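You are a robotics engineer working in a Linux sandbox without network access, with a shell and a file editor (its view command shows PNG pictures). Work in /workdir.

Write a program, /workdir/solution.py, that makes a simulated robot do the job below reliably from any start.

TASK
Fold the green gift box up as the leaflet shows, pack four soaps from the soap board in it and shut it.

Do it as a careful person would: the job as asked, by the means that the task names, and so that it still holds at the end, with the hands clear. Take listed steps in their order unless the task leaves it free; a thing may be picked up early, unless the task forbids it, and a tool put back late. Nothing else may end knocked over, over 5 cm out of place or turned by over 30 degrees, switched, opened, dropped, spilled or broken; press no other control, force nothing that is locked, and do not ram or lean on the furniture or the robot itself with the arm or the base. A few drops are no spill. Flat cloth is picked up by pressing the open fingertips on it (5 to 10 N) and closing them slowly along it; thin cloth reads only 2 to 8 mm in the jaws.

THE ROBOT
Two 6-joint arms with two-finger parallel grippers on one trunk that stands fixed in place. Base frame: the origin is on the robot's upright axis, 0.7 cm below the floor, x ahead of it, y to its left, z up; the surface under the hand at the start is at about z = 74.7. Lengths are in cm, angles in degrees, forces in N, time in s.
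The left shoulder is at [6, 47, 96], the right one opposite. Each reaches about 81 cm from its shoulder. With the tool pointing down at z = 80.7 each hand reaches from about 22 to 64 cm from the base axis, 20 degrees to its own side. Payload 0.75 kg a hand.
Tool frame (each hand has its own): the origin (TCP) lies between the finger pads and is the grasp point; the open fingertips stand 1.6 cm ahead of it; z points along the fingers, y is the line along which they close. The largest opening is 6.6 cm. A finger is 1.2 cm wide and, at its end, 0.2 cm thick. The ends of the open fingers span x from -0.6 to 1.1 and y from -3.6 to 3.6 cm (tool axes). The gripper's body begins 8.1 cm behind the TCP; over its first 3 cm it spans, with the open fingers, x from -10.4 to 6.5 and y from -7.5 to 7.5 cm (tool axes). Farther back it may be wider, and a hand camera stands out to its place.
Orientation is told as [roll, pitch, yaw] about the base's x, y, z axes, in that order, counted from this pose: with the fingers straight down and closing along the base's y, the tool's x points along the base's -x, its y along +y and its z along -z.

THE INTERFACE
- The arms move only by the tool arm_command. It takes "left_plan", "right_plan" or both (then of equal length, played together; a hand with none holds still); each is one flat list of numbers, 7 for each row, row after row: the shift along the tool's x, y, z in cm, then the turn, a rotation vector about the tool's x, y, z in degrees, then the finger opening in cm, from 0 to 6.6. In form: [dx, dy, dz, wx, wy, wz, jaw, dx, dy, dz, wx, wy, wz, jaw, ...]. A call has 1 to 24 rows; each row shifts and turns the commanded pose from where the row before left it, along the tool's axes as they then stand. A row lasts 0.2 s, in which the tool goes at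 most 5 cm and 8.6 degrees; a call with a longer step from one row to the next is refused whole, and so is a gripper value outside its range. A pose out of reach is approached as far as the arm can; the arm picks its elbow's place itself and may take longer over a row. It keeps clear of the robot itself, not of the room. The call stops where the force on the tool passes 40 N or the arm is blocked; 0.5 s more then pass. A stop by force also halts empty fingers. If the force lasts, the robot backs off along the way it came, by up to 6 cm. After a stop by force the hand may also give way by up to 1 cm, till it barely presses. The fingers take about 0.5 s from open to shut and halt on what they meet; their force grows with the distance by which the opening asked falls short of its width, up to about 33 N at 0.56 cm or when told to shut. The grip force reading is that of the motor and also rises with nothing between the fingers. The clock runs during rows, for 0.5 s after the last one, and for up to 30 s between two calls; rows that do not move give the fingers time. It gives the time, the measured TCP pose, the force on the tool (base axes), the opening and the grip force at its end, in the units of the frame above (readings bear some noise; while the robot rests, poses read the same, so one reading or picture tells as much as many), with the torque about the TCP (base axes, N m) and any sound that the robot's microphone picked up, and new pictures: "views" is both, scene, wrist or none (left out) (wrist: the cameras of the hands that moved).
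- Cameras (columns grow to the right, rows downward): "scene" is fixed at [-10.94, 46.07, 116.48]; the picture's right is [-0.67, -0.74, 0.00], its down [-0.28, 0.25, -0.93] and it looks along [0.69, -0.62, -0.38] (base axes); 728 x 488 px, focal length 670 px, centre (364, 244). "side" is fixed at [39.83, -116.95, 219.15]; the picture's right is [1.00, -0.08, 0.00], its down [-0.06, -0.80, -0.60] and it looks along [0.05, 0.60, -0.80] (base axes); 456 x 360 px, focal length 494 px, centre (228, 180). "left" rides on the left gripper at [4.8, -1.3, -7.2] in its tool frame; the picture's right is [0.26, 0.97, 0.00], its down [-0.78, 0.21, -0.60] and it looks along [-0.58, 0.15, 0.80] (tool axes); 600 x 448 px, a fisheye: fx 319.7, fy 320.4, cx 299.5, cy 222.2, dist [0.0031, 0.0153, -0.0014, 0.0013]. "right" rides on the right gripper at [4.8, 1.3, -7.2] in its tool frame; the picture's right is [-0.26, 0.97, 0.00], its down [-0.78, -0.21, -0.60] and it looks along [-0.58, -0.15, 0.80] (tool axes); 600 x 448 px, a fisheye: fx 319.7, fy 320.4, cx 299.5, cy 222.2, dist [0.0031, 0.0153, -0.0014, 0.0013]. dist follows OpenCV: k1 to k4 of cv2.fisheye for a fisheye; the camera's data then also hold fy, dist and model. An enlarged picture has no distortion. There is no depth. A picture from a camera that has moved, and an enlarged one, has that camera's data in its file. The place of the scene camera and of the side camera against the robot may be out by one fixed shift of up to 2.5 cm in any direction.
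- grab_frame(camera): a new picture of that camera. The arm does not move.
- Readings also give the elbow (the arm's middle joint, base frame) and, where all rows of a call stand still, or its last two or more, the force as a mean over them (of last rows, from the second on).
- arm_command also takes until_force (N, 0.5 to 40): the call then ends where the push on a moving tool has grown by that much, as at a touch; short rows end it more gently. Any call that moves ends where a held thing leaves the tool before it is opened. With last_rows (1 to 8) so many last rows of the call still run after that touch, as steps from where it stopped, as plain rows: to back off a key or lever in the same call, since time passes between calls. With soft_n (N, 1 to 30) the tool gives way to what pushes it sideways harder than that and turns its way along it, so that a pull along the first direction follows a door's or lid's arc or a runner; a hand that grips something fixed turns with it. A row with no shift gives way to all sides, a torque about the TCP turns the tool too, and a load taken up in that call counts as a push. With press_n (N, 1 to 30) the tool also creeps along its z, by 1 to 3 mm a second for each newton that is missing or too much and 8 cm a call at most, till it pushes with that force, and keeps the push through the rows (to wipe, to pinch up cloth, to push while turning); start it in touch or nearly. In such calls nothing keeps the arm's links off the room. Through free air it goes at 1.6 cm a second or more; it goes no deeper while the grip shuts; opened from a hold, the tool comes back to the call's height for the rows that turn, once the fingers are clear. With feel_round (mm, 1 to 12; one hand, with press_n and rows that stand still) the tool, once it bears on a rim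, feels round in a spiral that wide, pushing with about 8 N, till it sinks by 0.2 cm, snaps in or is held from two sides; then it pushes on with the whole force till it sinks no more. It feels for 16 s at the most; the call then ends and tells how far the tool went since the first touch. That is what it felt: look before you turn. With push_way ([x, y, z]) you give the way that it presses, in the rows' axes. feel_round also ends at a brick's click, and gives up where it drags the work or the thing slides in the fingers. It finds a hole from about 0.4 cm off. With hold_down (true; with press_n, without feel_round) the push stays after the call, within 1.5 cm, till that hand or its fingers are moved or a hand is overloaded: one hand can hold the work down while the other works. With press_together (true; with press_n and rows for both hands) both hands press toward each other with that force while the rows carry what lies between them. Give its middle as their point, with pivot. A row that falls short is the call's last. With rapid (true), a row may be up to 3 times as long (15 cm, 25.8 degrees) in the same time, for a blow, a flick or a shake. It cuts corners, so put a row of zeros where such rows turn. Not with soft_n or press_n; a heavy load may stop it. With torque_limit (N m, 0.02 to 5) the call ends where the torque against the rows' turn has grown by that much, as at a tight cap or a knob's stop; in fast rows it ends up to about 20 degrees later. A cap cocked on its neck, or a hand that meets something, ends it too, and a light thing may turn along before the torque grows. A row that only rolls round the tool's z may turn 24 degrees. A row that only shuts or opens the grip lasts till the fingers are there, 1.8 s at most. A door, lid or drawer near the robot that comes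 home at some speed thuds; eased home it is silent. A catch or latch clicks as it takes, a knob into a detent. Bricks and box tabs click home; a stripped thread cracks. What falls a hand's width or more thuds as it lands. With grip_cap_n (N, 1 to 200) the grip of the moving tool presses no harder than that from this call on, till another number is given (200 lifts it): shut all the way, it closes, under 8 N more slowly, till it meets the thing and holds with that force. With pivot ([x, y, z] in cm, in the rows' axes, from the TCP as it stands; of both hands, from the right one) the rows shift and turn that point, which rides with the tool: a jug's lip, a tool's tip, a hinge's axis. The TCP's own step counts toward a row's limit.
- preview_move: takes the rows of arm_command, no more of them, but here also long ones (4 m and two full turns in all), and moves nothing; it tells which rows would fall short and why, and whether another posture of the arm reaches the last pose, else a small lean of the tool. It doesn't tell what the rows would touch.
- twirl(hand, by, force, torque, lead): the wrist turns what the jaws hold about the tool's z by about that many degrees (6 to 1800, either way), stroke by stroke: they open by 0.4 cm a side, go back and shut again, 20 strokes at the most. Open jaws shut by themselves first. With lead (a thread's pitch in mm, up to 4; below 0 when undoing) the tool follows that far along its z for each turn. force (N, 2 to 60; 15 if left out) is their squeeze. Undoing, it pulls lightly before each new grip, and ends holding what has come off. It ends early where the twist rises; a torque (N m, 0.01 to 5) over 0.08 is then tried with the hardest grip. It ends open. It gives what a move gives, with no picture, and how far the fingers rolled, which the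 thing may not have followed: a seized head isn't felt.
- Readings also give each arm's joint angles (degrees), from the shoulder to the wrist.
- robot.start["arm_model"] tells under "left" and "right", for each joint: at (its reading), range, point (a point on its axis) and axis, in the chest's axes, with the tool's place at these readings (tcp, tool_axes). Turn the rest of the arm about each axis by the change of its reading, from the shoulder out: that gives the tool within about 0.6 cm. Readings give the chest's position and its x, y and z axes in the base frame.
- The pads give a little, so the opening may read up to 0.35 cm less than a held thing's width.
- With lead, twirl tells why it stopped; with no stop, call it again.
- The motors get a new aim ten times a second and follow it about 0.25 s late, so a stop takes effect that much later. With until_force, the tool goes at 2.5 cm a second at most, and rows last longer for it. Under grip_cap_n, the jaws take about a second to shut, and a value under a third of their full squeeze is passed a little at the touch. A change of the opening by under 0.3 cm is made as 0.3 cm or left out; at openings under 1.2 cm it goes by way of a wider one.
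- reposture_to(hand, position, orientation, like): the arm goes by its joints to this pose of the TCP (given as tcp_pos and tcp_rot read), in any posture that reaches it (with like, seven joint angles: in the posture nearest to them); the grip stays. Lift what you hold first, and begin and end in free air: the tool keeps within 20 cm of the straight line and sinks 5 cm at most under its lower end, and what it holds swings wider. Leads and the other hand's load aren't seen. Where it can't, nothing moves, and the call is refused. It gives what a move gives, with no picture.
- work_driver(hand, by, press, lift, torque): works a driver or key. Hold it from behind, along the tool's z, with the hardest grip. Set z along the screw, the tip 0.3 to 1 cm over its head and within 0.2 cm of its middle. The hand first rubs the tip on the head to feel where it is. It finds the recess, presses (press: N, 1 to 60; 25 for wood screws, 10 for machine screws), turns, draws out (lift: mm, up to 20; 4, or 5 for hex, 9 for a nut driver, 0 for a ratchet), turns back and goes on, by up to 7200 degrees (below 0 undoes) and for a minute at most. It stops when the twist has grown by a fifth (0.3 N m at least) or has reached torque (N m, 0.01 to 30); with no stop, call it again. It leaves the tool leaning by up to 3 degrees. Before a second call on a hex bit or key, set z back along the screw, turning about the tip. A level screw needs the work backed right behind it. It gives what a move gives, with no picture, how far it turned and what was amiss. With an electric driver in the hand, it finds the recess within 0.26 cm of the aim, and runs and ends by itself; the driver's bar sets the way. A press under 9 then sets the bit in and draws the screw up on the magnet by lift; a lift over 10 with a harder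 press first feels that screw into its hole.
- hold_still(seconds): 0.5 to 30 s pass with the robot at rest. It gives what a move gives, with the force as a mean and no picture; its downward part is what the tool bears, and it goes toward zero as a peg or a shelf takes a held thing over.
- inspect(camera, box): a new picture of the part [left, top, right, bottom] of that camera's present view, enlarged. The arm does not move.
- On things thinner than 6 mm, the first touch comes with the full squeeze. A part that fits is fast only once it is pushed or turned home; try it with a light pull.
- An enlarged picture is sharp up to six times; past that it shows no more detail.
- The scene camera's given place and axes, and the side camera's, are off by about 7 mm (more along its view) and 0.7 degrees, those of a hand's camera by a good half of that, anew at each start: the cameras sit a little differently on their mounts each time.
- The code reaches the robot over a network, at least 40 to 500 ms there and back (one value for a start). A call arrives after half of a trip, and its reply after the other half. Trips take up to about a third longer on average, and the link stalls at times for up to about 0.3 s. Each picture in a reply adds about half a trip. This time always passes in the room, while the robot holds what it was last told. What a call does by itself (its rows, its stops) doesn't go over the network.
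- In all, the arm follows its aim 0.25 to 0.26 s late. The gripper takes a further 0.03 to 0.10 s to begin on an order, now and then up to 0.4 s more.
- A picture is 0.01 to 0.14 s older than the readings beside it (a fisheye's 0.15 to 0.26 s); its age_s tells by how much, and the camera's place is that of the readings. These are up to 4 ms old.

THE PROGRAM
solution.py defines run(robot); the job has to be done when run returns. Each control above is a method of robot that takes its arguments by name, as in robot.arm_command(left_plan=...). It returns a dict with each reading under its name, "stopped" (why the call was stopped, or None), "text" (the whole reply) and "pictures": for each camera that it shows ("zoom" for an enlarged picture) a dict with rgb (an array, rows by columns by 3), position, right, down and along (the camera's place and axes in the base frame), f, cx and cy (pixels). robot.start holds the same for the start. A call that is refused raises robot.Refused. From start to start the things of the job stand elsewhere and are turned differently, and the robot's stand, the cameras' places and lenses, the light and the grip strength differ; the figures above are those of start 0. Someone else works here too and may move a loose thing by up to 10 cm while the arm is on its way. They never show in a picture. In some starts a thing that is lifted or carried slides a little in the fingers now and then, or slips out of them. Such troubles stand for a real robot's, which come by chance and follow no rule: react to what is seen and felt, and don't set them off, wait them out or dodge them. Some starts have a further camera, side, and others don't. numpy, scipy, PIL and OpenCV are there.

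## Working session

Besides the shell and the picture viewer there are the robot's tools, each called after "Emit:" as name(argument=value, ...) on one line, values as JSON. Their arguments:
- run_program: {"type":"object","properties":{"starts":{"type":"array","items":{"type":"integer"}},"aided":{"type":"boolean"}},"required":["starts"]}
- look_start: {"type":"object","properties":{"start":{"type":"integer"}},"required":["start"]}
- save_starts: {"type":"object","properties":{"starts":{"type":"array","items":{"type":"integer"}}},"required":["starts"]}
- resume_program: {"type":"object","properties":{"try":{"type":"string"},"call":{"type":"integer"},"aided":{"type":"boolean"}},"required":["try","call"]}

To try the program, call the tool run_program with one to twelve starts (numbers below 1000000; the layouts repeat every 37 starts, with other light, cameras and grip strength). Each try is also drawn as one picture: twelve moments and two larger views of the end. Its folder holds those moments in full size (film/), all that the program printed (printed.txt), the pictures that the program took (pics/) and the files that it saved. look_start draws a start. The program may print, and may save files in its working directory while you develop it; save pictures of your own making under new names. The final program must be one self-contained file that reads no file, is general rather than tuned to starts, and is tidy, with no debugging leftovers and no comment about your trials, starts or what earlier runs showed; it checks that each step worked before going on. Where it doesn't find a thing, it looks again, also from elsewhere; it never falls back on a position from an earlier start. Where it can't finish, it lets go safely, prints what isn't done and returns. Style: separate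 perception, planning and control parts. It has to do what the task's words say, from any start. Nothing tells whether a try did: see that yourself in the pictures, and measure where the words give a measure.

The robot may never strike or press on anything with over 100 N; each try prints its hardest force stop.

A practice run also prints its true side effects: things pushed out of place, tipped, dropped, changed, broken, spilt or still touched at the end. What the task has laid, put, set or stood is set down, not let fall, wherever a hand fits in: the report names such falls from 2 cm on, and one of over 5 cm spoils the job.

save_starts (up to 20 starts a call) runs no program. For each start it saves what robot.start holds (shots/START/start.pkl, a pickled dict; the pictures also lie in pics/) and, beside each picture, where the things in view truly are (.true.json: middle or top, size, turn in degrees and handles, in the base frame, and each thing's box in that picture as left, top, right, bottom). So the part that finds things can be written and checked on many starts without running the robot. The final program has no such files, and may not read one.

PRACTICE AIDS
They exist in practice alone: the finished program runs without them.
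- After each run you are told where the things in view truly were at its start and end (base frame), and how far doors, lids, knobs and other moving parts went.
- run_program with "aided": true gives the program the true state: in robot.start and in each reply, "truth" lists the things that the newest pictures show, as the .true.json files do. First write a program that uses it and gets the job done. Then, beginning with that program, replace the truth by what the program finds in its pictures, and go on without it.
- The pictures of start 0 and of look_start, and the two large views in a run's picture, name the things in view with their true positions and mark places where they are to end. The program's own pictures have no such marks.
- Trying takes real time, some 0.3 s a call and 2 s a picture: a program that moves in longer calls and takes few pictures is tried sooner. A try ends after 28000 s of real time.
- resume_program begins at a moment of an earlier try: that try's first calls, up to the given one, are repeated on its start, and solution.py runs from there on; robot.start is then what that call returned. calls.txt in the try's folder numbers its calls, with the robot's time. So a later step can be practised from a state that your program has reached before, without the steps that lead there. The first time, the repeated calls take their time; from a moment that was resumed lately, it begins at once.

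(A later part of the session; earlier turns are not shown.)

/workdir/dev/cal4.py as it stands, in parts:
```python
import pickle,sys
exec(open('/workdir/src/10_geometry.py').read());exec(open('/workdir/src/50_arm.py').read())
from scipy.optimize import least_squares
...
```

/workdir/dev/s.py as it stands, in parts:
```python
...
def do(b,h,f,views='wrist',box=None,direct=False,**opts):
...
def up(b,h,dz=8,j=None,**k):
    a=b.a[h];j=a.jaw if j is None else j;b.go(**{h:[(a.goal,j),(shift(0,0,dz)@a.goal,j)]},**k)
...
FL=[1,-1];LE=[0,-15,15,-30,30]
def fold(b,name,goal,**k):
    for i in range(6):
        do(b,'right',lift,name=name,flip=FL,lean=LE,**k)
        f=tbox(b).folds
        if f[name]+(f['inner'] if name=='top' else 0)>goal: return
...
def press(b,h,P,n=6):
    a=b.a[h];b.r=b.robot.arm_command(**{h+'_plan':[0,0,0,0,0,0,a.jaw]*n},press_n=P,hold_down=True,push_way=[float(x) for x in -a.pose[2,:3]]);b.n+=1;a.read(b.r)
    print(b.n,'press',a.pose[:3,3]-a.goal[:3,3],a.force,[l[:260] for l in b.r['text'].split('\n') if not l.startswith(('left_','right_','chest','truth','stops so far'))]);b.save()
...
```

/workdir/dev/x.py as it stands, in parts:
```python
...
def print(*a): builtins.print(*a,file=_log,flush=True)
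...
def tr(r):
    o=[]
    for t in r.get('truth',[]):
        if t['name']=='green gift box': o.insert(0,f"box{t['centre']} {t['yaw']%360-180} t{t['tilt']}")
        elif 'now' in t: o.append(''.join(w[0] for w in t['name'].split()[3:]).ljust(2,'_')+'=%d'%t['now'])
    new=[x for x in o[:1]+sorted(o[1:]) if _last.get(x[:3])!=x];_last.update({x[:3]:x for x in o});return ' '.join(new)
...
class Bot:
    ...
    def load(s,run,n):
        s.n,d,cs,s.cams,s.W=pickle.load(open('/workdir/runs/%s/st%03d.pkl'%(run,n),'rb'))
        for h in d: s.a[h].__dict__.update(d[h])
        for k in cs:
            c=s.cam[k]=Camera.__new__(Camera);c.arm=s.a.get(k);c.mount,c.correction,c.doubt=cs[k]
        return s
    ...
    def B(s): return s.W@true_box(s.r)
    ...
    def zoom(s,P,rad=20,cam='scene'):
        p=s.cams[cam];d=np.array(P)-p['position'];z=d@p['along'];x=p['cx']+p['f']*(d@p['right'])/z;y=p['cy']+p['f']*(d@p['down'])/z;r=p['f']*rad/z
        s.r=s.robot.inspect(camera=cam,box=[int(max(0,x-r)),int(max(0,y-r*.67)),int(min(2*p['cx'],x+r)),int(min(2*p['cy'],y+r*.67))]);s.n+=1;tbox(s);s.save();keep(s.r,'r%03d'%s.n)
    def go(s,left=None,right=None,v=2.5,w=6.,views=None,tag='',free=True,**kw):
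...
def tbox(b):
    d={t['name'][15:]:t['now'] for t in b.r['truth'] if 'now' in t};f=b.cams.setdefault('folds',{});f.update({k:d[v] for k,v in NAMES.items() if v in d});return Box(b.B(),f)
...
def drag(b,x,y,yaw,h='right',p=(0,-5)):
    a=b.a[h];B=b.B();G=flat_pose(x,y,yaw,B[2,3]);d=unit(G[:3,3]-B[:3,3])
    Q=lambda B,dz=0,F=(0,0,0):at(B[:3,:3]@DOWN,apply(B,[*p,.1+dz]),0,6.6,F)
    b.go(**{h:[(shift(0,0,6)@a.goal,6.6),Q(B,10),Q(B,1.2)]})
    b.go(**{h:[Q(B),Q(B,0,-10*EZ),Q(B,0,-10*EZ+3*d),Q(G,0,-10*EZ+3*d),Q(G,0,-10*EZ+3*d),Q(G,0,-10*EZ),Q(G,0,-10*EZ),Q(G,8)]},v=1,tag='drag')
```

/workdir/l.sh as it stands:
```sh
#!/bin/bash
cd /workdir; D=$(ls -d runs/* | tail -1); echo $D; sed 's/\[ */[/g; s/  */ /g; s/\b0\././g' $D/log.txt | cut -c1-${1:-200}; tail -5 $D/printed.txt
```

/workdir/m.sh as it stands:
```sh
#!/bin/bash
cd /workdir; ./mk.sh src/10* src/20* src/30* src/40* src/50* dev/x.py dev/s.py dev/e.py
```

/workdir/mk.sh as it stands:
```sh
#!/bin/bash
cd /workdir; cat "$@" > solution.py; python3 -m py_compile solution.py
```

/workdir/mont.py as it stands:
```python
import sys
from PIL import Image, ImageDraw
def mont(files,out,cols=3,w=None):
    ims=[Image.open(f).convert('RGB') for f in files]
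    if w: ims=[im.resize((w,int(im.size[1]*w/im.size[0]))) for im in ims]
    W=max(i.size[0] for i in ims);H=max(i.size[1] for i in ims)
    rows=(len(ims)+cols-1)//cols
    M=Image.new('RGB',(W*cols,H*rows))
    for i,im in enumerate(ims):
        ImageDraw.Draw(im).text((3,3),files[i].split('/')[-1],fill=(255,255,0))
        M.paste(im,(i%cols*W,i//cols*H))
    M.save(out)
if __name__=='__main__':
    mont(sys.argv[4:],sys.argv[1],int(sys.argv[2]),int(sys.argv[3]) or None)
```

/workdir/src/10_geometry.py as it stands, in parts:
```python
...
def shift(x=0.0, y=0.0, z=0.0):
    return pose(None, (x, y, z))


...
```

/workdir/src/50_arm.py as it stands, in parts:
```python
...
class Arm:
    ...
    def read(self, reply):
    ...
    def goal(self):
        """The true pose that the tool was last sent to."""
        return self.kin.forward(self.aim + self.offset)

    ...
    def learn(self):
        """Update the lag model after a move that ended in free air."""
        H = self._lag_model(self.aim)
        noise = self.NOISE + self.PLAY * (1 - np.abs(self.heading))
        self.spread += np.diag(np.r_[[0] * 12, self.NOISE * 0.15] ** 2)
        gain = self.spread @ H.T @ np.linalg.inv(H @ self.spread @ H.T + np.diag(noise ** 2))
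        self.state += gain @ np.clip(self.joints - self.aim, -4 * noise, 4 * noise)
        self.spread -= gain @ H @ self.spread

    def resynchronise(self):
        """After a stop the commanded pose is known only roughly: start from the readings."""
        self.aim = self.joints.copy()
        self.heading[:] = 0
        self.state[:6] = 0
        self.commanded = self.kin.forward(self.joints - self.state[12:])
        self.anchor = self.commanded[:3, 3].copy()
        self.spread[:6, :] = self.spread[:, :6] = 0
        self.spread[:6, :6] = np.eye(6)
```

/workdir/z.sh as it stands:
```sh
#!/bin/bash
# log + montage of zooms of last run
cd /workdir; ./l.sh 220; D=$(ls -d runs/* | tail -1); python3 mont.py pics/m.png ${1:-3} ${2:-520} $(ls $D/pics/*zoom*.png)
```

```bash
cd /workdir; ./z.sh 2 520
```

```text
runs/054_start4
PICK backup 3.9 1 1 -15
417 grip .3 8.3
420 backup4 r e [.1 -. -.2] F [1 0 -4] gap 4.42 .1 box[41.2, -11.1, 74.9] 1.0 t0 bw=12 fw=89 iw=92 lbe=87 lf=83 llw=91 ls=89 rbe=86 rs=89 wt=86
PICK shut 4.0 0 [(12.8, 0), (35, 0), (50, 0), (65, 0)] True
423 shut1 r e [. -.2 -.4] F [2 -1 -5] gap .0 .0 box[41.3, -10.8, 74.9] 2.0 t0 bw=56 l_=8 lf=86 rbe=87 rlw=100
PICK shut 4.0 0 [(65, 0), (80, 0), (89, 10)]
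424 shut0 r e [. -.2 -.2] F [-5 -4 0] gap .0 .2 bw=87 l_=9 rbe=89
PICK shut 4.0 0 [(89, 10), (70, 0), (55, 0)]
425 shut0 r e [-.1 -.1 -.1] F [0 0 2] gap .0 .1 bw=52 l_=3 rbe=86
426 out l e [.2 -.4 .7] F [6 -13 -1] gap .0 .0 
PICK pin 4.0 (0, 7.9, 5.5) 40 90 0 0
429 pin1 l e [.3 -.1 1.4] F [2 -2 3] gap .0 .1 box[41.3, -10.7, 74.9] 2.0 t0 l_=2
430 press [.54 -.5 .11] [-7.2 9.4 17.3] ['clock: 1459.4', "left joints allow a turn about the tool's z of: [270.0, -80.0]"]
PICK shut 4.0 0 [(55, 0), (70, 0), (89, 10), (89, 20), (89, 30)]
431 shut0 r e [.1 -.3 -.1] F [-5 -5 1] gap .0 .0 box[41.4, -11.0, 74.9] 2.0 t0 bw=90 fw=90 l_=25
PICK shut 4.0 0 [(89, 30), (89, 45), (89, 58)]
432 shut0 r e [.1 -.1 -.1] F [-5 -5 2] gap .0 .0 l_=54
433 away l e [. .4 -2.7] F [5 -5 -3] gap .0 .1 box[41.4, -10.5, 74.9] 2.0 t0 fw=89 l_=53
PICK steer 1.0 0 [(55, 82), (62, 88), (62, 88)] True
436 steer1 l e [-.3 .1 -1.6] F [2 -2 2] gap .0 .0 lf=99
437 off r e [-. . -.3] F [6 4 -2] gap .0 .0 box[41.4, -9.1, 74.9] 2.0 t0 bw=73 l_=38
PICK pin -2.5 (0, -7.5, 5.8) 20 -90 -90 25
442 pin1 r e [-.6 -.8 -.9] F [6 -2 17] gap .0 .8 box[41.3, -7.9, 74.9] 2.0 t0 bw=77 l_=33 lbe=88 rbe=88
PICK steer 4.0 0 [(66, 92), (66, 92)] 7
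443 steer0 l e [-1.3 -.8 -2.2] F [6 -6 -3] gap .0 .0 bw=76 l_=34
PICK steer 4.0 0 [(68, 104), (68, 104)] 12
444 steer0 l e [-1.5 -.9 -1.4] F [-4 5 2] gap .0 .1 box[41.3, -7.8, 74.9] 2.0 t0
PICK steer 4.0 0 [(73, 104), (79, 104), (79, 104)] 12
446 steer0 l e [-1.6 -1.4 -1. ] F [1 -3 2] gap .0 .0 l_=35
447 away l e [-.2 .2 -2. ] F [6 -5 -3] gap .0 .0 box[41.2, -3.7, 74.9] -1.0 t0 bw=63 l_=34 lbe=87 rbe=87
448 up r e [-. .1 -.1] F [0 -1 -4] gap .0 .0 box[41.4, -3.3, 74.9] .0 t0 bw=54 l_=29 rbe=86
```

View /workdir/pics/m.png

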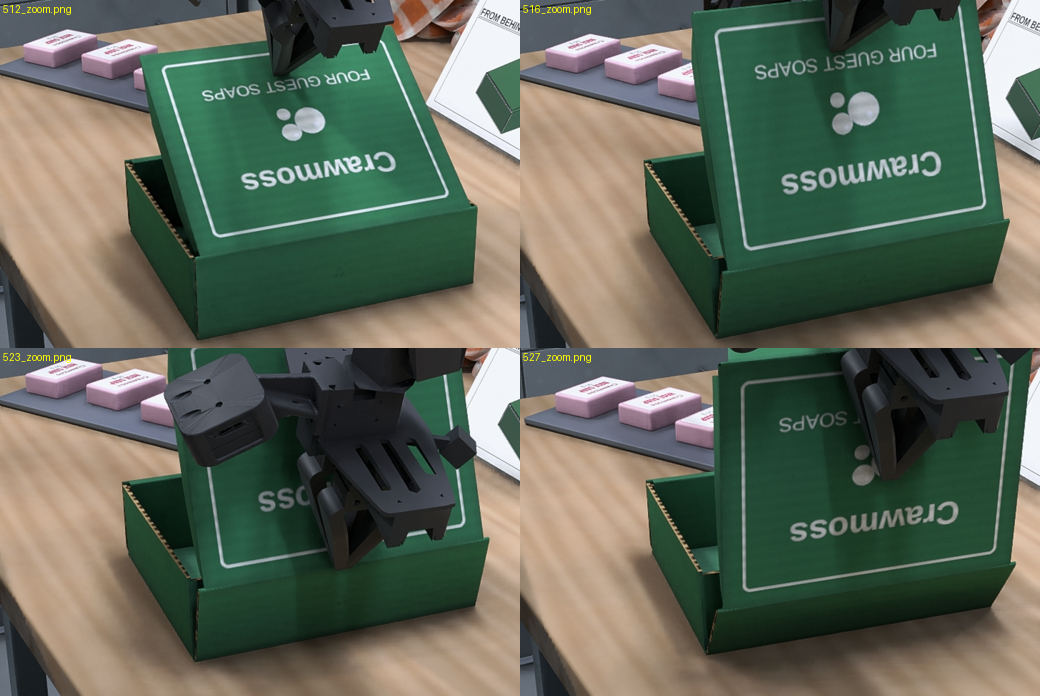

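```bash
cd /workdir; python3 - <<'EOF'
s=open('src/50_arm.py').read()
s=s.replace("""        gain = self.spread @ H.T @ np.linalg.inv(H @ self.spread @ H.T + np.diag(noise ** 2))
        self.state += gain @ np.clip(self.joints - self.aim, -4 * noise, 4 * noise)
""","""        expected = H @ self.spread @ H.T + np.diag(noise ** 2)
        gain, most = self.spread @ H.T @ np.linalg.inv(expected), 3.5 * np.sqrt(np.diag(expected))
        self.state += gain @ np.clip(self.joints - self.aim, -most, most)
""").replace("self.spread[:6, :6] = np.eye(6)","self.spread[:6, :6] = 4 * np.eye(6)")
open('src/50_arm.py','w').write(s)
EOF
cat > dev/e.py <<'EOF'
def run(robot):
    b=Bot(robot).load('054_start4',433);b.quiet=1;b.verb=1;b.least=-6;box=tbox(b)
    S=lambda st,**k:do(b,'right',shut,spin=0,states=[st],box=box,views=None,direct=True,**k)
    a=b.a['left'];a.resynchronise();b.go(left=[(shift(0,0,3)@a.goal,0)],tag='l');b.go(left=[(shift(0,-2,1)@a.goal,0)],tag='l')
    T=lambda st,**k:do(b,'left',steer,spin=0,states=[st],box=box,views=None,direct=True,**k)
    S([(89,70)]*2);box=tbox(b);hl=box.folds['lid']
    T([(hl,86),(hl,95),(hl,106),(hl,106)],first=True,r=2.8)
    S([(89,75)]*2);T([(72,106)]*2,r=2.4);b.zoom(b.B()[:3,3]+[0,5,5],14)
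    S([(89,81)]*2);b.zoom(b.B()[:3,3]+[0,5,5],14)
    b.go(left=[(a.goal,0),(shift(0,4,2)@a.goal,0),(shift(0,12,8)@a.goal,0)],tag='away');box=tbox(b)
    for st in ((89,85),(90,90)): S([st,st])
    for P in (8,16): S([(90,90)]*3,P=P)
    up(b,'right',10,tag='off');b.r=robot.hold_still(seconds=20);b.n+=1;print(tr(b.r));b.zoom(b.B()[:3,3]+[0,0,5],18)
EOF
./m.sh
```

```text
(no output)
```

Emit:
resume_program(try="054_start4", call=433, aided=true)

```text
start 4: the program ran to its end; ended at 1518 s after 18 calls; force stops 0; side effects: none; picture: runs/055_start4/film.png
truly, at the start (base frame, cm): green gift box middle [42.7, -7.5, 74.9], turned 177.0 degrees; soap middle [38.5, 33.1, 76.6], turned -148.0 degrees; green gift box inside top [42.7, -7.6, 75.1], turned 177.0 degrees; soap middle [47.3, 20.7, 76.6], turned -147.0 degrees; soap middle [42.3, 26.4, 76.6], turned -144.0 degrees; soap middle [33.5, 38.8, 76.6], turned -143.0 degrees; green gift box right front ear middle [30.9, 4.0, 74.9], turned to -0.0 degrees (shut 90.0, open 0.0); green gift box right side middle [30.3, -6.8, 74.9], turned to 0.0 degrees (shut 90.0, open 0.0); green gift box front wall middle [43.3, 3.4, 74.9], turned to -0.0 degrees (shut 90.0, open 0.0); green gift box wall top middle [43.5, 6.5, 74.9], turned to -0.0 degrees (shut 90.0, open 0.0); green gift box inner wall middle [43.7, 9.6, 74.9], turned to -0.0 degrees (shut 90.0, open 0.0); green gift box right back ear middle [29.7, -17.5, 74.9], turned to 0.0 degrees (shut 90.0, open 0.0); green gift box back wall middle [42.0, -18.4, 74.9], turned to -0.0 degrees (shut 90.0, open 0.0); green gift box left front ear middle [55.7, 2.5, 74.9], turned to -0.0 degrees (shut 90.0, open 0.0); green gift box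 left side middle [55.1, -8.2, 74.9], turned to 0.0 degrees (shut 90.0, open 0.0); soap board middle [40.4, 29.7, 75.2], turned -145.0 degrees
truly, at the end (base frame, cm): green gift box middle [41.1, -10.1, 74.9], turned -177.0 degrees; soap middle [38.5, 33.1, 76.6], turned -148.0 degrees; green gift box inside top [41.1, -10.3, 75.1], turned -177.0 degrees; soap middle [47.3, 20.7, 76.6], turned -147.0 degrees; soap middle [42.3, 26.4, 76.6], turned -144.0 degrees; soap middle [33.5, 38.8, 76.6], turned -143.0 degrees; green gift box lid flap middle [41.4, -16.3, 93.0], turned to 101.5 degrees (shut 90.0, open 0.0); green gift box wall top middle [40.8, -2.3, 80.4], turned to 86.8 degrees (shut 90.0, open 0.0); green gift box inner wall middle [40.8, -2.6, 77.8], turned to 92.5 degrees (shut 90.0, open 0.0); green gift box front wall middle [40.8, -1.9, 77.7], turned to 89.5 degrees (shut 90.0, open 0.0); green gift box lid middle [41.6, -20.1, 86.6], turned to 53.5 degrees (shut 90.0, open 0.0); green gift box left lid wing middle [50.6, -17.5, 86.4], turned to 91.3 degrees (shut 90.0, open 0.0); green gift box right lid wing middle [32.7, -18.4, 86.4], turned to 100.5 degrees (shut 90.0, open 0.0); green gift box left side middle [50.8, -9.7, 77.7], turned to 89.6 degrees (shut 90.0, open 0.0); green gift box right side middle [31.5, -10.6, 77.7], turned to 89.6 degrees (shut 90.0, open 0.0); green gift box left back ear middle [48.2, -17.7, 77.7], turned to 87.3 degrees (shut 90.0, open 0.0)
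truly, parts that move: green gift box right front ear turns from 90 (shut) to 0 (open) degrees: -0 at the start, -0 to 89.6 on the way, 89.6 at the end; green gift box right side turns from 90 (shut) to 0 (open) degrees: 0 at the start, 0 to 89.6 on the way, 89.6 at the end; green gift box front wall turns from 90 (shut) to 0 (open) degrees: -0 at the start, -0 to 90.5 on the way, 89.5 at the end; green gift box wall top turns from 90 (shut) to 0 (open) degrees: -0 at the start, -0 to 86.9 on the way, 86.8 at the end; green gift box inner wall turns from 90 (shut) to 0 (open) degrees: -0 at the start, -0 to 92.5 on the way, 92.5 at the end; green gift box right back ear turns from 90 (shut) to 0 (open) degrees: 0 at the start, 0 to 89.4 on the way, 86.8 at the end; green gift box back wall turns from 90 (shut) to 0 (open) degrees: -0 at the start, -0 to 90.5 on the way, 90.4 at the end; green gift box left front ear turns from 90 (shut) to 0 (open) degrees: -0 at the start, -0 to -0 on the way, -0 at the end
```

```bash
cd /workdir; ./z.sh 3 400
```

```text
runs/055_start4
434 l l e [-.2 .2 .4] F [-1 0 -4] gap .0 .0 box[41.4, -10.5, 74.9] 2.0 t0 bw=90 fw=89 iw=92 l_=53 lf=86 llw=91 ls=89 rlw=100 rs=89 wt=86
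435 l l e [-.2 .2 .4] F [-5 4 1] gap .0 .1 box[41.4, -10.4, 74.9] 2.0 t0
PICK shut 4.0 0 [(89, 70), (89, 70)]
436 shut0 r e [-. -.1 -.1] F [-5 -6 2] gap .0 .1 box[41.4, -9.9, 74.9] 2.0 t0 l_=66
PICK steer .1 0 [(66.2, 86), (66.2, 95), (66.2, 106), (66.2, 106)] True 2.8
438 steer1 l e [. . -.] F [-6 8 2] gap .0 .2 lf=104
PICK shut -1.3 0 [(89, 75), (89, 75)]
439 shut0 r e [. -.3 -. ] F [-6 -8 4] gap .0 .4 box[41.5, -9.9, 74.9] 2.0 t0 l_=71 lf=112
PICK steer -.5 0 [(72, 106), (72, 106)] 2.4
440 steer0 l e [-. -.1 .2] F [1 -3 3] gap .0 .0 box[41.5, -10.1, 74.9] 2.0 t0 l_=72 lf=105
PICK shut -1.7 0 [(89, 81), (89, 81)]
442 shut0 r e [.2 -.2 .2] F [-5 -10 5] gap .0 .0 box[41.6, -10.1, 74.9] 2.0 t0 l_=77 lf=101
444 away l e [.1 -.2 -.4] F [7 -5 -3] gap .0 .0 box[41.5, -10.1, 74.9] 2.0 t0 l_=79 rfe=89
PICK shut 4.0 0 [(89, 85), (89, 85)]
445 shut0 r e [-.1 . -.1] F [1 1 4] gap .0 .0 l_=82
PICK shut 4.0 0 [(90, 90), (90, 90)]
446 shut0 r e [-.1 -. -.1] F [1 1 3] gap .0 .1 l_=89
PICK shut 4.0 0 [(90, 90), (90, 90), (90, 90)] 8
447 shut0 r e [-.5 -.4 -.9] F [0 0 5] gap .0 .2 box[41.2, -10.4, 74.9] 3.0 t0 l_=92
PICK shut 4.0 0 [(90, 90), (90, 90), (90, 90)] 16
448 shut0 r e [-.6 -.4 -.9] F [3 2 9] gap .0 .0 box[41.1, -10.4, 74.9] 3.0 t0
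449 off r e [-.2 -. -.6] F [0 1 -4] gap .0 .0 box[41.1, -10.1, 74.9] 3.0 t0 l_=54
l_=53
```

```bash
cd /workdir; for r in 042 044; do sed -n '/^def run/,$p' runs/${r}_start4/solution.py; grep -v PICK runs/${r}_start4/log.txt | sed 's/e \[.*gap//' | cut -c1-110 | head -24; done
```

```text
def run(robot):
    b=Bot(robot).load('041_start4',288);b.quiet=1;b.verb=2
    up(b,'left',10);b.go(left=b.park('left'))
    drag(b,40,-12,0,p=(0,-2))
    for n in ('flap',('wing',1),('wing',-1)): fold(b,n,91,top=176,hold=6)
    b.zoom(b.B()[:3,3]+[0,-12,4],22)
292 drag r  6.55 0.0 box[39.6, -11.9, 74.9] -1.0 t0 bw=0 fw=89 iw=88 lbe=79 lfe=89 ls=89 rbe=70 rfe=89 rs=89 w
298 lift4 r  6.6 0.1 l_=0 lf=17 llw=0 rlw=0
299 lift5 r  6.6 0.0 
305 lift4 r  6.58 0.2 box[39.7, -11.7, 74.9] -1.0 t0 lf=37
306 lift5 r  6.58 0.0 
313 hold box[39.7, -11.6, 74.9] -1.0 t0 lf=152
314 lift5 r  6.6 0.0 box[39.8, -11.2, 74.9] -1.0 t0 lf=89
315 lift6 r  6.6 0.1 
321 hold box[39.8, -11.3, 74.9] -2.0 t0 lf=162
322 lift4 r  6.6 0.0 box[40.0, -10.9, 74.9] -1.0 t0 lf=97
323 lift5 r  6.6 0.1 
329 lift4 r  6.6 0.1 box[39.9, -11.0, 74.9] -2.0 t0 llw=19
330 lift5 r  6.6 0.2 
336 lift4 r  6.6 0.0 box[39.8, -11.1, 74.9] -2.0 t0 llw=40
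337 lift5 r  6.6 0.0 
343 hold box[39.7, -11.0, 74.9] -2.0 t0 llw=154
344 lift4 r  6.55 0.0 box[39.4, -11.1, 74.9] -2.0 t0 llw=91
345 lift5 r  6.55 0.2 
  !! ['stopped in row 2 (right hand): the force on the tool passed its limit at 48 N (the readings are from af
351 lift4 r  6.2 0.0 box[39.3, -11.2, 74.9] -2.0 t0 rlw=1
352 lift5 r  6.55 0.0 
358 lift4 r  6.6 0.1 box[39.1, -11.2, 74.9] -2.0 t0 rlw=0
359 lift5 r  6.6 0.0 
365 lift4 r  6.58 0.1 box[38.8, -11.3, 74.9] -2.0 t0 rlw=1
def run(robot):
    b=Bot(robot).load('043_start4',347);b.quiet=1;b.verb=1
    fold(b,('wing',-1),72,top=176)
    for n in (('wing',-1),'flap'): do(b,'right',flatten,name=n,flip=FL,lean=LE)
    drag(b,41,-10,0,p=(0,-2))
    do(b,'left',pin,p=[(0,7.9,5.5)],lean=[35],head=[90],spin=[0,180,90,-90],P=15,views=None);b.verb=3
    do(b,'right',backup,s=FL,flip=FL,l0=[-40,-25],l1=[45,30])
    b.zoom(b.B()[:3,3]+[0,-8,8],25)
    box=tbox(b);hb=box.folds['back'];a=b.a['right'];b.go(right=[(shift(z=8)@a.goal,0)]);b.verb=1
    S=lambda st,**k:do(b,'right',shut,spin=0,states=[st],box=box,views=None,direct=True,**k)
    S([(hb,0),(65,0),(80,0),(89,0),(89,15),(89,30),(88,45),(87,60)],first=True);b.zoom(b.B()[:3,3]+[0,0,5],18)
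    up(b,'left',3);b.go(left=[(b.a['left'].goal@shift(z=-10),0),b.park('left')],tag='away')
    for st in ((85,70),(85,78),(87,84),(90,90)): S([st,st])
    b.zoom(b.B()[:3,3]+[0,0,5],18)
    for P in (8,16): S([(90,90)]*3,P=P)
    up(b,'right',10,tag='off');b.zoom(b.B()[:3,3]+[0,0,5],18)
354 lift5 r  6.6 0.1 box[44.6, -9.3, 74.9] -3.0 t0 bw=0 l_=0 lbe=79 lf=97 llw=91 ls=89 rbe=70 rlw=1 rs=89
361 lift5 r  6.6 0.1 box[44.5, -9.3, 74.9] -2.0 t0 rlw=17
368 lift5 r  6.6 0.1 box[44.9, -9.1, 74.9] -1.0 t0 rlw=32
377 lift6 r  6.6 0.1 box[45.3, -9.1, 74.9] -1.0 t0 rlw=77
382 hold box[45.3, -9.0, 74.9] 0.0 t0 rlw=169
383 flatten2 r  6.58 0.1 box[45.8, -9.0, 74.9] 0.0 t0 rlw=100
387 hold box[45.6, -9.0, 74.9] 0.0 t0 lf=169
388 flatten2 r  6.58 0.0 box[45.9, -8.4, 74.9] 0.0 t0 lf=102
390 drag r  6.58 0.0 box[41.3, -10.0, 74.9] 1.0 t0 fw=89 iw=89 lfe=89 wt=90
393 pin1 l  0.0 22.7 
396 backup1 r  0.88 0.0 lf=101
398 backup2 r  0.25 15.4 box[42.2, -9.8, 77.1] -3.0 t16 fw=90 l_=70 lf=104 lfe=90 rbe=72 rlw=90 wt=89
399 hold rbe=73
400 backup3 r  3.02 0.0 box[41.8, -11.5, 75.0] 1.0 t0 fw=89 lf=102 lfe=89 rlw=89
```

```bash
cd /workdir; cat > dev/e.py <<'EOF'
def run(robot):
    b=Bot(robot).load('042_start4',306);b.quiet=1;b.verb=1;b.least=-6
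    fold(b,'flap',60,top=138)
    fold(b,('wing',1),84,top=176,hold=6)
    drag(b,45,-9.3,0,p=(0,-2))
    fold(b,('wing',-1),84,top=176,hold=6)
    drag(b,41,-10,0,p=(0,-2));b.go(right=(shift(0,-16,8)@b.a['right'].goal,3))
    do(b,'left',pin,p=[(-3,7.9,5.5)],lean=[40],head=[90,110],spin=[0,180,90,-90],P=15,views=None)
    for s in FL: do(b,'right',ear,s=s,t=-1,flip=FL,lean=LE,top=152)
    b.go(right=(shift(0,-18,8)@b.a['right'].goal,3));up(b,'left',5)
    do(b,'left',pin,p=[(-4,-1,0)],lean=[20],head=[90,110],spin=[0,180,90,-90],P=20,views=None)
    do(b,'right',backup,s=1,flip=FL,l0=[-15,-25])
    box=tbox(b);hb=box.folds['back'];a=b.a['right'];b.go(right=[(shift(z=8)@a.goal,0)])
    S=lambda st,**k:do(b,'right',shut,spin=0,states=[st],box=box,views=None,direct=True,**k)
    S([(hb,0),(35,0),(50,0),(65,0)],first=True);S([(65,0),(80,0),(89,10)])
    S([(89,10),(70,0),(55,0)]);b.go(left=[(b.a['left'].goal,0),(b.a['left'].goal@shift(z=-10),0)],tag='out')
    do(b,'left',pin,p=[(0,7.9,5.5)],lean=[40],head=[90],spin=[0,180],P=0,views=None);press(b,'left',15);b.a['left'].resynchronise()
    S([(55,0),(70,0),(89,10),(89,20),(89,30)]);S([(89,30),(89,45),(89,58)])
    a=b.a['left'];b.go(left=[(shift(0,1,4)@a.goal,0),(shift(0,16,9)@a.goal,0)],tag='away');b.go(left=[(shift(0,-2,3)@a.goal,0)],tag='l');box=tbox(b)
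    T=lambda st,**k:do(b,'left',steer,spin=0,states=[st],box=box,views=None,direct=True,**k)
    S([(89,68)]*2);box=tbox(b);hl=box.folds['lid'];fl=box.folds['flap']
    T([(hl,fl),(hl,90),(hl,98),(hl,98)],first=True,r=2.8)
    S([(89,73)]*2);T([(71,104)]*2,r=2.4);S([(89,77)]*2);b.zoom(b.B()[:3,3]+[0,5,5],14)
    S([(89,82)]*2)
    b.go(left=[(a.goal,0),(shift(0,4,2)@a.goal,0),(shift(0,12,8)@a.goal,0)],tag='away');box=tbox(b)
    for st in ((89,85),(90,90)): S([st,st])
    for P in (8,16): S([(90,90)]*3,P=P)
    up(b,'right',10,tag='off');b.r=robot.hold_still(seconds=20);b.n+=1;print(tr(b.r));b.zoom(b.B()[:3,3]+[0,0,5],18)
EOF
./m.sh
```

```text
(no output)
```

Emit:
resume_program(try="042_start4", call=306, aided=true)

```text
start 4: the program ran to its end; ended at 1491 s after 142 calls; force stops 0; side effects: gift box flap is still touched; picture: runs/056_start4/film.png
truly, at the start (base frame, cm): green gift box middle [42.7, -7.5, 74.9], turned 177.0 degrees; soap middle [38.5, 33.1, 76.6], turned -148.0 degrees; green gift box inside top [42.7, -7.6, 75.1], turned 177.0 degrees; soap middle [47.3, 20.7, 76.6], turned -147.0 degrees; soap middle [42.3, 26.4, 76.6], turned -144.0 degrees; soap middle [33.5, 38.8, 76.6], turned -143.0 degrees; green gift box right front ear middle [30.9, 4.0, 74.9], turned to -0.0 degrees (shut 90.0, open 0.0); green gift box right side middle [30.3, -6.8, 74.9], turned to 0.0 degrees (shut 90.0, open 0.0); green gift box front wall middle [43.3, 3.4, 74.9], turned to -0.0 degrees (shut 90.0, open 0.0); green gift box wall top middle [43.5, 6.5, 74.9], turned to -0.0 degrees (shut 90.0, open 0.0); green gift box inner wall middle [43.7, 9.6, 74.9], turned to -0.0 degrees (shut 90.0, open 0.0); green gift box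 right back ear middle [29.7, -17.5, 74.9], turned to 0.0 degrees (shut 90.0, open 0.0); green gift box back wall middle [42.0, -18.4, 74.9], turned to -0.0 degrees (shut 90.0, open 0.0); green gift box left front ear middle [55.7, 2.5, 74.9], turned to -0.0 degrees (shut 90.0, open 0.0); green gift box left side middle [55.1, -8.2, 74.9], turned to 0.0 degrees (shut 90.0, open 0.0); soap board middle [40.4, 29.7, 75.2], turned -145.0 degrees
truly, at the end (base frame, cm): green gift box middle [42.3, -8.9, 74.9], turned 179.0 degrees; soap middle [38.5, 33.1, 76.6], turned -148.0 degrees; green gift box inside top [42.3, -9.1, 75.1], turned 179.0 degrees; soap middle [47.3, 20.7, 76.6], turned -147.0 degrees; soap middle [42.3, 26.4, 76.6], turned -144.0 degrees; soap middle [33.5, 38.8, 76.6], turned -143.0 degrees; green gift box lid flap middle [42.4, -3.3, 90.0], turned to 29.7 degrees (shut 90.0, open 0.0); green gift box lid middle [42.3, -11.7, 85.1], turned to 59.8 degrees (shut 90.0, open 0.0); green gift box wall top middle [42.4, -1.0, 80.4], turned to 86.7 degrees (shut 90.0, open 0.0); green gift box left lid wing middle [51.3, -10.3, 83.6], turned to 96.3 degrees (shut 90.0, open 0.0); green gift box inner wall middle [42.4, -1.4, 77.8], turned to 92.5 degrees (shut 90.0, open 0.0); green gift box front wall middle [42.4, -0.7, 77.7], turned to 89.5 degrees (shut 90.0, open 0.0); green gift box right lid wing middle [31.0, -11.3, 85.4], turned to -3.4 degrees (shut 90.0, open 0.0); green gift box left front ear middle [49.2, -1.2, 77.7], turned to 89.6 degrees (shut 90.0, open 0.0); green gift box right front ear middle [35.7, -1.0, 77.7], turned to 89.6 degrees (shut 90.0, open 0.0); green gift box left side middle [52.0, -9.0, 77.7], turned to 89.2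 degrees (shut 90.0, open 0.0)
truly, parts that move: green gift box right front ear turns from 90 (shut) to 0 (open) degrees: -0 at the start, -10.9 to 145.4 on the way, 89.6 at the end; green gift box right side turns from 90 (shut) to 0 (open) degrees: 0 at the start, 0 to 140 on the way, 89.1 at the end; green gift box front wall turns from 90 (shut) to 0 (open) degrees: -0 at the start, -2.5 to 91.1 on the way, 89.5 at the end; green gift box wall top turns from 90 (shut) to 0 (open) degrees: -0 at the start, -0 to 91.6 on the way, 86.7 at the end; green gift box inner wall turns from 90 (shut) to 0 (open) degrees: -0 at the start, -0 to 123 on the way, 92.5 at the end; green gift box right back ear turns from 90 (shut) to 0 (open) degrees: 0 at the start, -10.9 to 147.1 on the way, 86.9 at the end; green gift box back wall turns from 90 (shut) to 0 (open) degrees: -0 at the start, -1.6 to 90.4 on the way, 90.4 at the end; green gift box left front ear turns from 90 (shut) to 0 (open) degrees: -0 at the start, -9.2 to 141.4 on the way, 89.6 at the end
```

```bash
cd /workdir; ./z.sh 2 450 | grep -v "PICK s"
```

```text
runs/056_start4
PICK lift 4.0 flap -1 0 138
314 lift6 r e [. -.1 -.1] F [-1 0 -5] gap 6.58 .1 box[39.7, -11.6, 74.9] -1.0 t0 bw=0 l_=0 lbe=79 lf=70 llw=0 ls=89 rbe=70 rlw=0 rs=89
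PICK lift 4.0 ('wing', 1) -1 -15 176 6
321 lift5 r e [-.1 -.2 -.5] F [-1 0 -3] gap 6.6 .0 box[39.6, -11.7, 74.9] -2.0 t0 lfe=89 llw=18
PICK lift 4.0 ('wing', 1) -1 -15 176 6
328 lift5 r e [-.1 -. -.1] F [0 0 -4] gap 6.6 .0 box[39.3, -11.7, 74.9] -2.0 t0 llw=35
PICK lift 3.0 ('wing', 1) -1 -15 176 6
335 hold box[38.9, -11.5, 74.9] -5.0 t0 llw=120
337 lift6 r e [-.1 -. -.5] F [0 0 -5] gap 6.55 .0 box[38.6, -11.5, 74.9] -5.0 t0 llw=69
PICK lift 2.8 ('wing', 1) -1 -15 176 6
343 hold box[38.5, -11.4, 74.9] -5.0 t0 llw=162
345 lift5 r e [.1 -.1 -.2] F [0 1 -3] gap 6.55 .1 box[38.3, -11.4, 74.9] -6.0 t0 llw=96
347 drag r e [-.1 -.3 -.6] F [0 1 -4] gap 6.55 .1 box[44.4, -9.7, 74.9] -6.0 t0 fw=89 iw=89 rfe=89 wt=90
PICK lift 3.5 ('wing', -1) 1 0 176 6
354 lift5 r e [.2 . .1] F [0 -1 -5] gap 6.55 .0 
PICK lift 3.5 ('wing', -1) 1 0 176 6
361 lift5 r e [.2 .1 .1] F [0 -2 -6] gap 6.58 .0 box[44.4, -9.7, 74.9] -5.0 t0
PICK lift 3.4 ('wing', -1) 1 0 176 6
368 lift5 r e [.1 .1 . ] F [1 0 -4] gap 6.6 .1 box[44.2, -9.7, 74.9] -5.0 t0
PICK lift 3.4 ('wing', -1) 1 0 176 6
375 lift5 r e [.1 .1 . ] F [0 0 -4] gap 6.6 .1 box[44.1, -9.8, 74.9] -5.0 t0
PICK lift 3.4 ('wing', -1) 1 0 176 6
382 lift5 r e [.1 -.1 .1] F [0 -1 -4] gap 6.6 .1 rlw=5
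PICK lift 3.8 ('wing', -1) 1 0 176 6
389 lift5 r e [.1 -.1 .1] F [0 0 -4] gap 6.6 .1 rlw=27
391 drag r e [-.1 . -.4] F [0 0 -4] gap 6.6 .1 box[41.4, -10.2, 74.9] -2.0 t0
PICK pin 4.0 (-3, 7.9, 5.5) 40 90 0 15
395 pin1 l e [-.2 .5 -.1] F [1 -1 1] gap .0 17.5 
PICK ear 4.0 1 -1 1 0 152
398 grip .2 17.4
400 hold box[42.0, -10.0, 75.0] -4.0 t0 iw=91 lbe=142 ls=88 wt=88
401 ear3 r e [.1 -.1 -.4] F [1 0 -4] gap 2.52 .0 box[41.9, -10.0, 74.9] -4.0 t0 lbe=86 ls=89
PICK ear 3.5 -1 -1 1 -15 152
404 grip .2 17.3
406 hold box[41.4, -10.1, 75.0] -3.0 t1 iw=92 rbe=138 rs=88 wt=86
407 ear3 r e [.2 .1 -.1] F [0 0 -4] gap 2.52 .0 box[41.4, -9.9, 74.9] -2.0 t0 rbe=86 rs=89
PICK pin .0 (-4, -1, 0) 20 110 0 20
412 pin1 l e [-.2 .2 . ] F [2 -2 12] gap .0 17.6 
PICK backup 3.3 1 1 -15
415 grip .3 7.9
418 backup4 r e [. -.1 -.3] F [2 -1 -4] gap 4.5 .0 box[41.5, -9.9, 74.9] -2.0 t0 bw=13
421 shut1 r e [-. -.2 -.3] F [1 0 -4] gap .0 5.8 box[41.5, -9.4, 74.9] .0 t0 bw=56 l_=8 rbe=87
422 shut0 r e [. -.2 -.3] F [-5 -3 0] gap .0 5.3 bw=87 l_=9 rbe=89
423 shut0 r e [-.2 .1 -.2] F [1 1 2] gap .0 5.7 bw=52 l_=3 rbe=86
424 out l e [.2 -.2 .7] F [6 -12 -1] gap .0 17.9 l_=2
PICK pin 4.0 (0, 7.9, 5.5) 40 90 0 0
427 pin1 l e [.5 -.1 1.1] F [1 1 3] gap .0 17.6 box[41.5, -9.3, 74.9] .0 t0
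428 press [.73 -.53 .14] [-4.1 6.1 15. ] ['clock: 1431.8', "left joints allow a turn about the tool's z of: [260.0, -80.0]"]
429 shut0 r e [.1 -.3 -.4] F [-4 -6 1] gap .0 5.8 box[41.7, -9.5, 74.9] .0 t0 fw=90 l_=25 lfe=90 rfe=90
430 shut0 r e [.1 -.1 -.2] F [-4 -6 0] gap .0 5.4 l_=54
431 away l e [-.1 .5 -2.5] F [6 -4 -4] gap .0 17.4 box[41.6, -9.1, 74.9] -1.0 t0 bw=90 fw=89 l_=53 lfe=89
432 l l e [-.2 .3 -.2] F [-1 0 -4] gap .0 17.1 
433 shut0 r e [. -.1 -.3] F [-5 -7 2] gap .0 5.7 box[41.7, -8.4, 74.9] -1.0 t0 l_=64 rfe=89 rlw=21
435 steer1 l e [.1 . .2] F [-6 8 3] gap .0 17.2 box[41.8, -8.7, 74.9] -1.0 t0 l_=65 lf=82 rlw=20
436 shut0 r e [.2 -.3 -.2] F [-6 -8 2] gap .0 5.8 box[42.1, -8.4, 74.9] .0 t0 l_=70 rlw=13
437 steer0 l e [.1 -.1 .2] F [-1 2 3] gap .0 17.8 box[42.1, -9.0, 74.9] -1.0 t0 l_=72 lf=81 rlw=11
438 shut0 r e [.1 -.2 -.1] F [-5 -7 3] gap .0 5.2 box[42.1, -8.9, 74.9] -1.0 t0 l_=75 lf=75 rlw=7
440 shut0 r e [.1 -.2 -. ] F [-6 -6 2] gap .0 5.4 box[42.2, -8.9, 74.9] -1.0 t0 l_=79 lf=69 rlw=1
441 away l e [.1 -.2 -.2] F [6 -5 -3] gap .0 17.8 
442 shut0 r e [-.3 .2 -. ] F [-5 -2 4] gap .0 5.4 box[42.2, -9.0, 74.9] -1.0 t0 l_=82 lf=59 rlw=-3
443 shut0 r e [. .1 .4] F [-5 -5 9] gap .0 5.6 box[42.5, -8.9, 74.9] -1.0 t0 l_=86 lf=34
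444 shut0 r e [-. .1 .3] F [4 3 11] gap .0 5.6 l_=87 lf=24
445 shut0 r e [-.1 -. -.1] F [5 5 16] gap .0 5.3 box[42.3, -9.1, 74.9] -1.0 t0 l_=88 lf=2
446 off r e [. -. -.8] F [0 0 -3] gap .0 5.8 box[42.3, -8.9, 74.9] -1.0 t0 l_=60 lf=29
l_=59
```

```bash
cd /workdir; cat > dev/e.py <<'EOF'
def run(robot):
    b=Bot(robot).load('056_start4',437);b.quiet=1;b.verb=1;b.least=-6;box=tbox(b);a=b.a['left']
    S=lambda st,**k:do(b,'right',shut,spin=0,states=[st],box=box,views=None,direct=True,**k)
    T=lambda st,**k:do(b,'left',steer,spin=0,states=[st],box=box,views=None,direct=True,**k)
    for i in range(5):
        T([(72,110)]*2,r=2.6,F=4+3*i);box=tbox(b)
        if box.folds['flap']>101: break
    b.zoom(b.B()[:3,3]+[0,5,5],14)
    S([(89,78)]*2);S([(89,82)]*2)
    b.go(left=[(a.goal,0),(shift(0,4,2)@a.goal,0),(shift(0,12,8)@a.goal,0)],tag='away');box=tbox(b)
    for st in ((89,85),(90,90)): S([st,st])
    for P in (8,16): S([(90,90)]*3,P=P)
    up(b,'right',10,tag='off');b.r=robot.hold_still(seconds=20);b.n+=1;print(tr(b.r));b.zoom(b.B()[:3,3]+[0,0,5],18)
EOF
./m.sh
```

```text
(no output)
```

Emit:
resume_program(try="056_start4", call=437, aided=true)

```text
start 4: the program ran to its end; ended at 1498 s after 16 calls; force stops 0; side effects: gift box flap is still touched; picture: runs/057_start4/film.png
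truly, at the start (base frame, cm): green gift box middle [42.7, -7.5, 74.9], turned 177.0 degrees; soap middle [38.5, 33.1, 76.6], turned -148.0 degrees; green gift box inside top [42.7, -7.6, 75.1], turned 177.0 degrees; soap middle [47.3, 20.7, 76.6], turned -147.0 degrees; soap middle [42.3, 26.4, 76.6], turned -144.0 degrees; soap middle [33.5, 38.8, 76.6], turned -143.0 degrees; green gift box right front ear middle [30.9, 4.0, 74.9], turned to -0.0 degrees (shut 90.0, open 0.0); green gift box right side middle [30.3, -6.8, 74.9], turned to 0.0 degrees (shut 90.0, open 0.0); green gift box front wall middle [43.3, 3.4, 74.9], turned to -0.0 degrees (shut 90.0, open 0.0); green gift box wall top middle [43.5, 6.5, 74.9], turned to -0.0 degrees (shut 90.0, open 0.0); green gift box inner wall middle [43.7, 9.6, 74.9], turned to -0.0 degrees (shut 90.0, open 0.0); green gift box right back ear middle [29.7, -17.5, 74.9], turned to 0.0 degrees (shut 90.0, open 0.0); green gift box back wall middle [42.0, -18.4, 74.9], turned to -0.0 degrees (shut 90.0, open 0.0); green gift box left front ear middle [55.7, 2.5, 74.9], turned to -0.0 degrees (shut 90.0, open 0.0); green gift box left side middle [55.1, -8.2, 74.9], turned to 0.0 degrees (shut 90.0, open 0.0); soap board middle [40.4, 29.7, 75.2], turned -145.0 degrees
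truly, at the end (base frame, cm): green gift box middle [42.6, -11.6, 74.9], turned -180.0 degrees; soap middle [38.5, 33.1, 76.6], turned -148.0 degrees; green gift box inside top [42.6, -11.8, 75.1], turned -180.0 degrees; soap middle [47.3, 20.7, 76.6], turned -147.0 degrees; soap middle [42.3, 26.4, 76.6], turned -144.0 degrees; soap middle [33.5, 38.8, 76.6], turned -143.0 degrees; green gift box lid flap middle [42.6, -6.0, 90.3], turned to 14.4 degrees (shut 90.0, open 0.0); green gift box lid middle [42.6, -14.3, 84.9], turned to 60.7 degrees (shut 90.0, open 0.0); green gift box wall top middle [42.6, -3.8, 80.4], turned to 86.7 degrees (shut 90.0, open 0.0); green gift box left lid wing middle [51.7, -12.7, 83.4], turned to 94.6 degrees (shut 90.0, open 0.0); green gift box inner wall middle [42.6, -4.1, 77.8], turned to 92.6 degrees (shut 90.0, open 0.0); green gift box front wall middle [42.6, -3.4, 77.7], turned to 89.5 degrees (shut 90.0, open 0.0); green gift box right lid wing middle [31.3, -14.1, 85.2], turned to -3.4 degrees (shut 90.0, open 0.0); green gift box left side middle [52.3, -11.6, 77.7], turned to 89.2 degrees (shut 90.0, open 0.0); green gift box right side middle [32.9, -11.6, 77.7], turned to 89.1 degrees (shut 90.0, open 0.0); green gift box back wall middle [42.6, -20.1, 77.7], turned to 82.9 degrees (shut 90.0, open 0.0)
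truly, parts that move: green gift box right front ear turns from 90 (shut) to 0 (open) degrees: -0 at the start, -0 to -0 on the way, -0 at the end; green gift box right side turns from 90 (shut) to 0 (open) degrees: 0 at the start, 0 to 89.4 on the way, 89.1 at the end; green gift box front wall turns from 90 (shut) to 0 (open) degrees: -0 at the start, -0 to 90.5 on the way, 89.5 at the end; green gift box wall top turns from 90 (shut) to 0 (open) degrees: -0 at the start, -0 to 90.3 on the way, 86.7 at the end; green gift box inner wall turns from 90 (shut) to 0 (open) degrees: -0 at the start, -0 to 92.6 on the way, 92.6 at the end; green gift box right back ear turns from 90 (shut) to 0 (open) degrees: 0 at the start, 0 to 138.9 on the way, 86.9 at the end; green gift box back wall turns from 90 (shut) to 0 (open) degrees: -0 at the start, -0 to 90.4 on the way, 82.9 at the end; green gift box left front ear turns from 90 (shut) to 0 (open) degrees: -0 at the start, -0 to 90.6 on the way, 89.6 at the end
```

```bash
cd /workdir; ./z.sh 2 450 | grep -v "PICK s"
```

```text
runs/057_start4
438 steer0 l e [.1 -.1 .2] F [-7 13 5] gap .0 17.3 box[42.2, -9.9, 74.9] .0 t0 fw=89 iw=92 l_=73 lf=83 lfe=89 llw=96 ls=89 rlw=10 rs=89 wt=86
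439 steer0 l e [.8 .3 .5] F [-5 20 10] gap .0 17.7 box[42.3, -10.2, 74.9] .0 t0
440 steer0 l e [.8 .4 .5] F [-8 26 8] gap .0 17.0 box[42.4, -10.4, 74.9] -1.0 t0 l_=74 lf=82
441 steer0 l e [.8 .4 .5] F [-6 27 10] gap .0 17.9 box[42.5, -10.5, 74.9] -1.0 t0 l_=75 lf=81
442 steer0 l e [.9 .3 .5] F [-6 30 9] gap .0 17.5 box[42.6, -10.6, 74.9] -1.0 t0 l_=76 lf=80 rlw=9
444 shut0 r e [-.4 .5 .6] F [-1 3 17] gap .0 5.3 box[42.6, -10.9, 74.9] .0 t0 l_=77 lf=78 rlw=8
445 shut0 r e [-.2 .3 1.5] F [-13 -16 19] gap .0 5.6 lf=77
446 away l e [.2 -.2 -.6] F [6 -6 -2] gap .0 17.4 box[42.7, -11.3, 74.9] .0 t0 l_=83 lf=63 llw=95 rlw=0
447 shut0 r e [-.1 .2 .2] F [1 2 7] gap .0 5.5 box[42.8, -11.5, 74.9] .0 t0 l_=85 lf=55 rlw=-3
448 shut0 r e [-. .2 .5] F [-1 -1 9] gap .0 5.7 box[42.9, -11.5, 74.9] .0 t0 l_=89 lf=28 llw=94 rlw=-11
449 shut0 r e [-.1 .1 .1] F [3 3 9] gap .0 5.5 box[42.8, -11.6, 74.9] .0 t0 l_=90 lf=7 rlw=-15
450 shut0 r e [-.1 . -.1] F [2 5 14] gap .0 5.5 box[42.7, -11.7, 74.9] .0 t0 l_=91 lf=-5 rlw=-16
451 off r e [-.1 .1 -.6] F [0 1 -4] gap .0 5.5 box[42.6, -11.6, 74.9] .0 t0 l_=60 lf=13 rlw=-3
lf=14
```

View /workdir/pics/m.png

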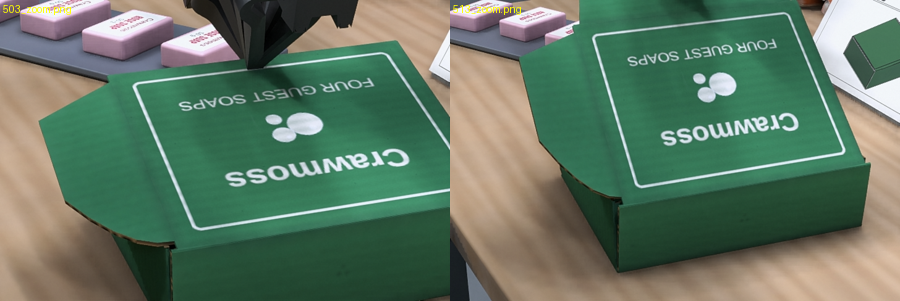

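```bash
cd /workdir; sed -i "s/'056_start4',437/'056_start4',435/; s/T(\[(72,110)\]\*2,r=2.6,F=4+3\*i)/T([(65,104)]*2,r=3.2,F=3+3*i)/; s/    S(\[(89,78)\]\*2);S(\[(89,82)\]\*2)/    S([(89,73)]*2);T([(70,104)]*2,r=2.6,F=3+3*i);S([(89,79)]*2)/" dev/e.py; ./m.sh
```

```text
(no output)
```

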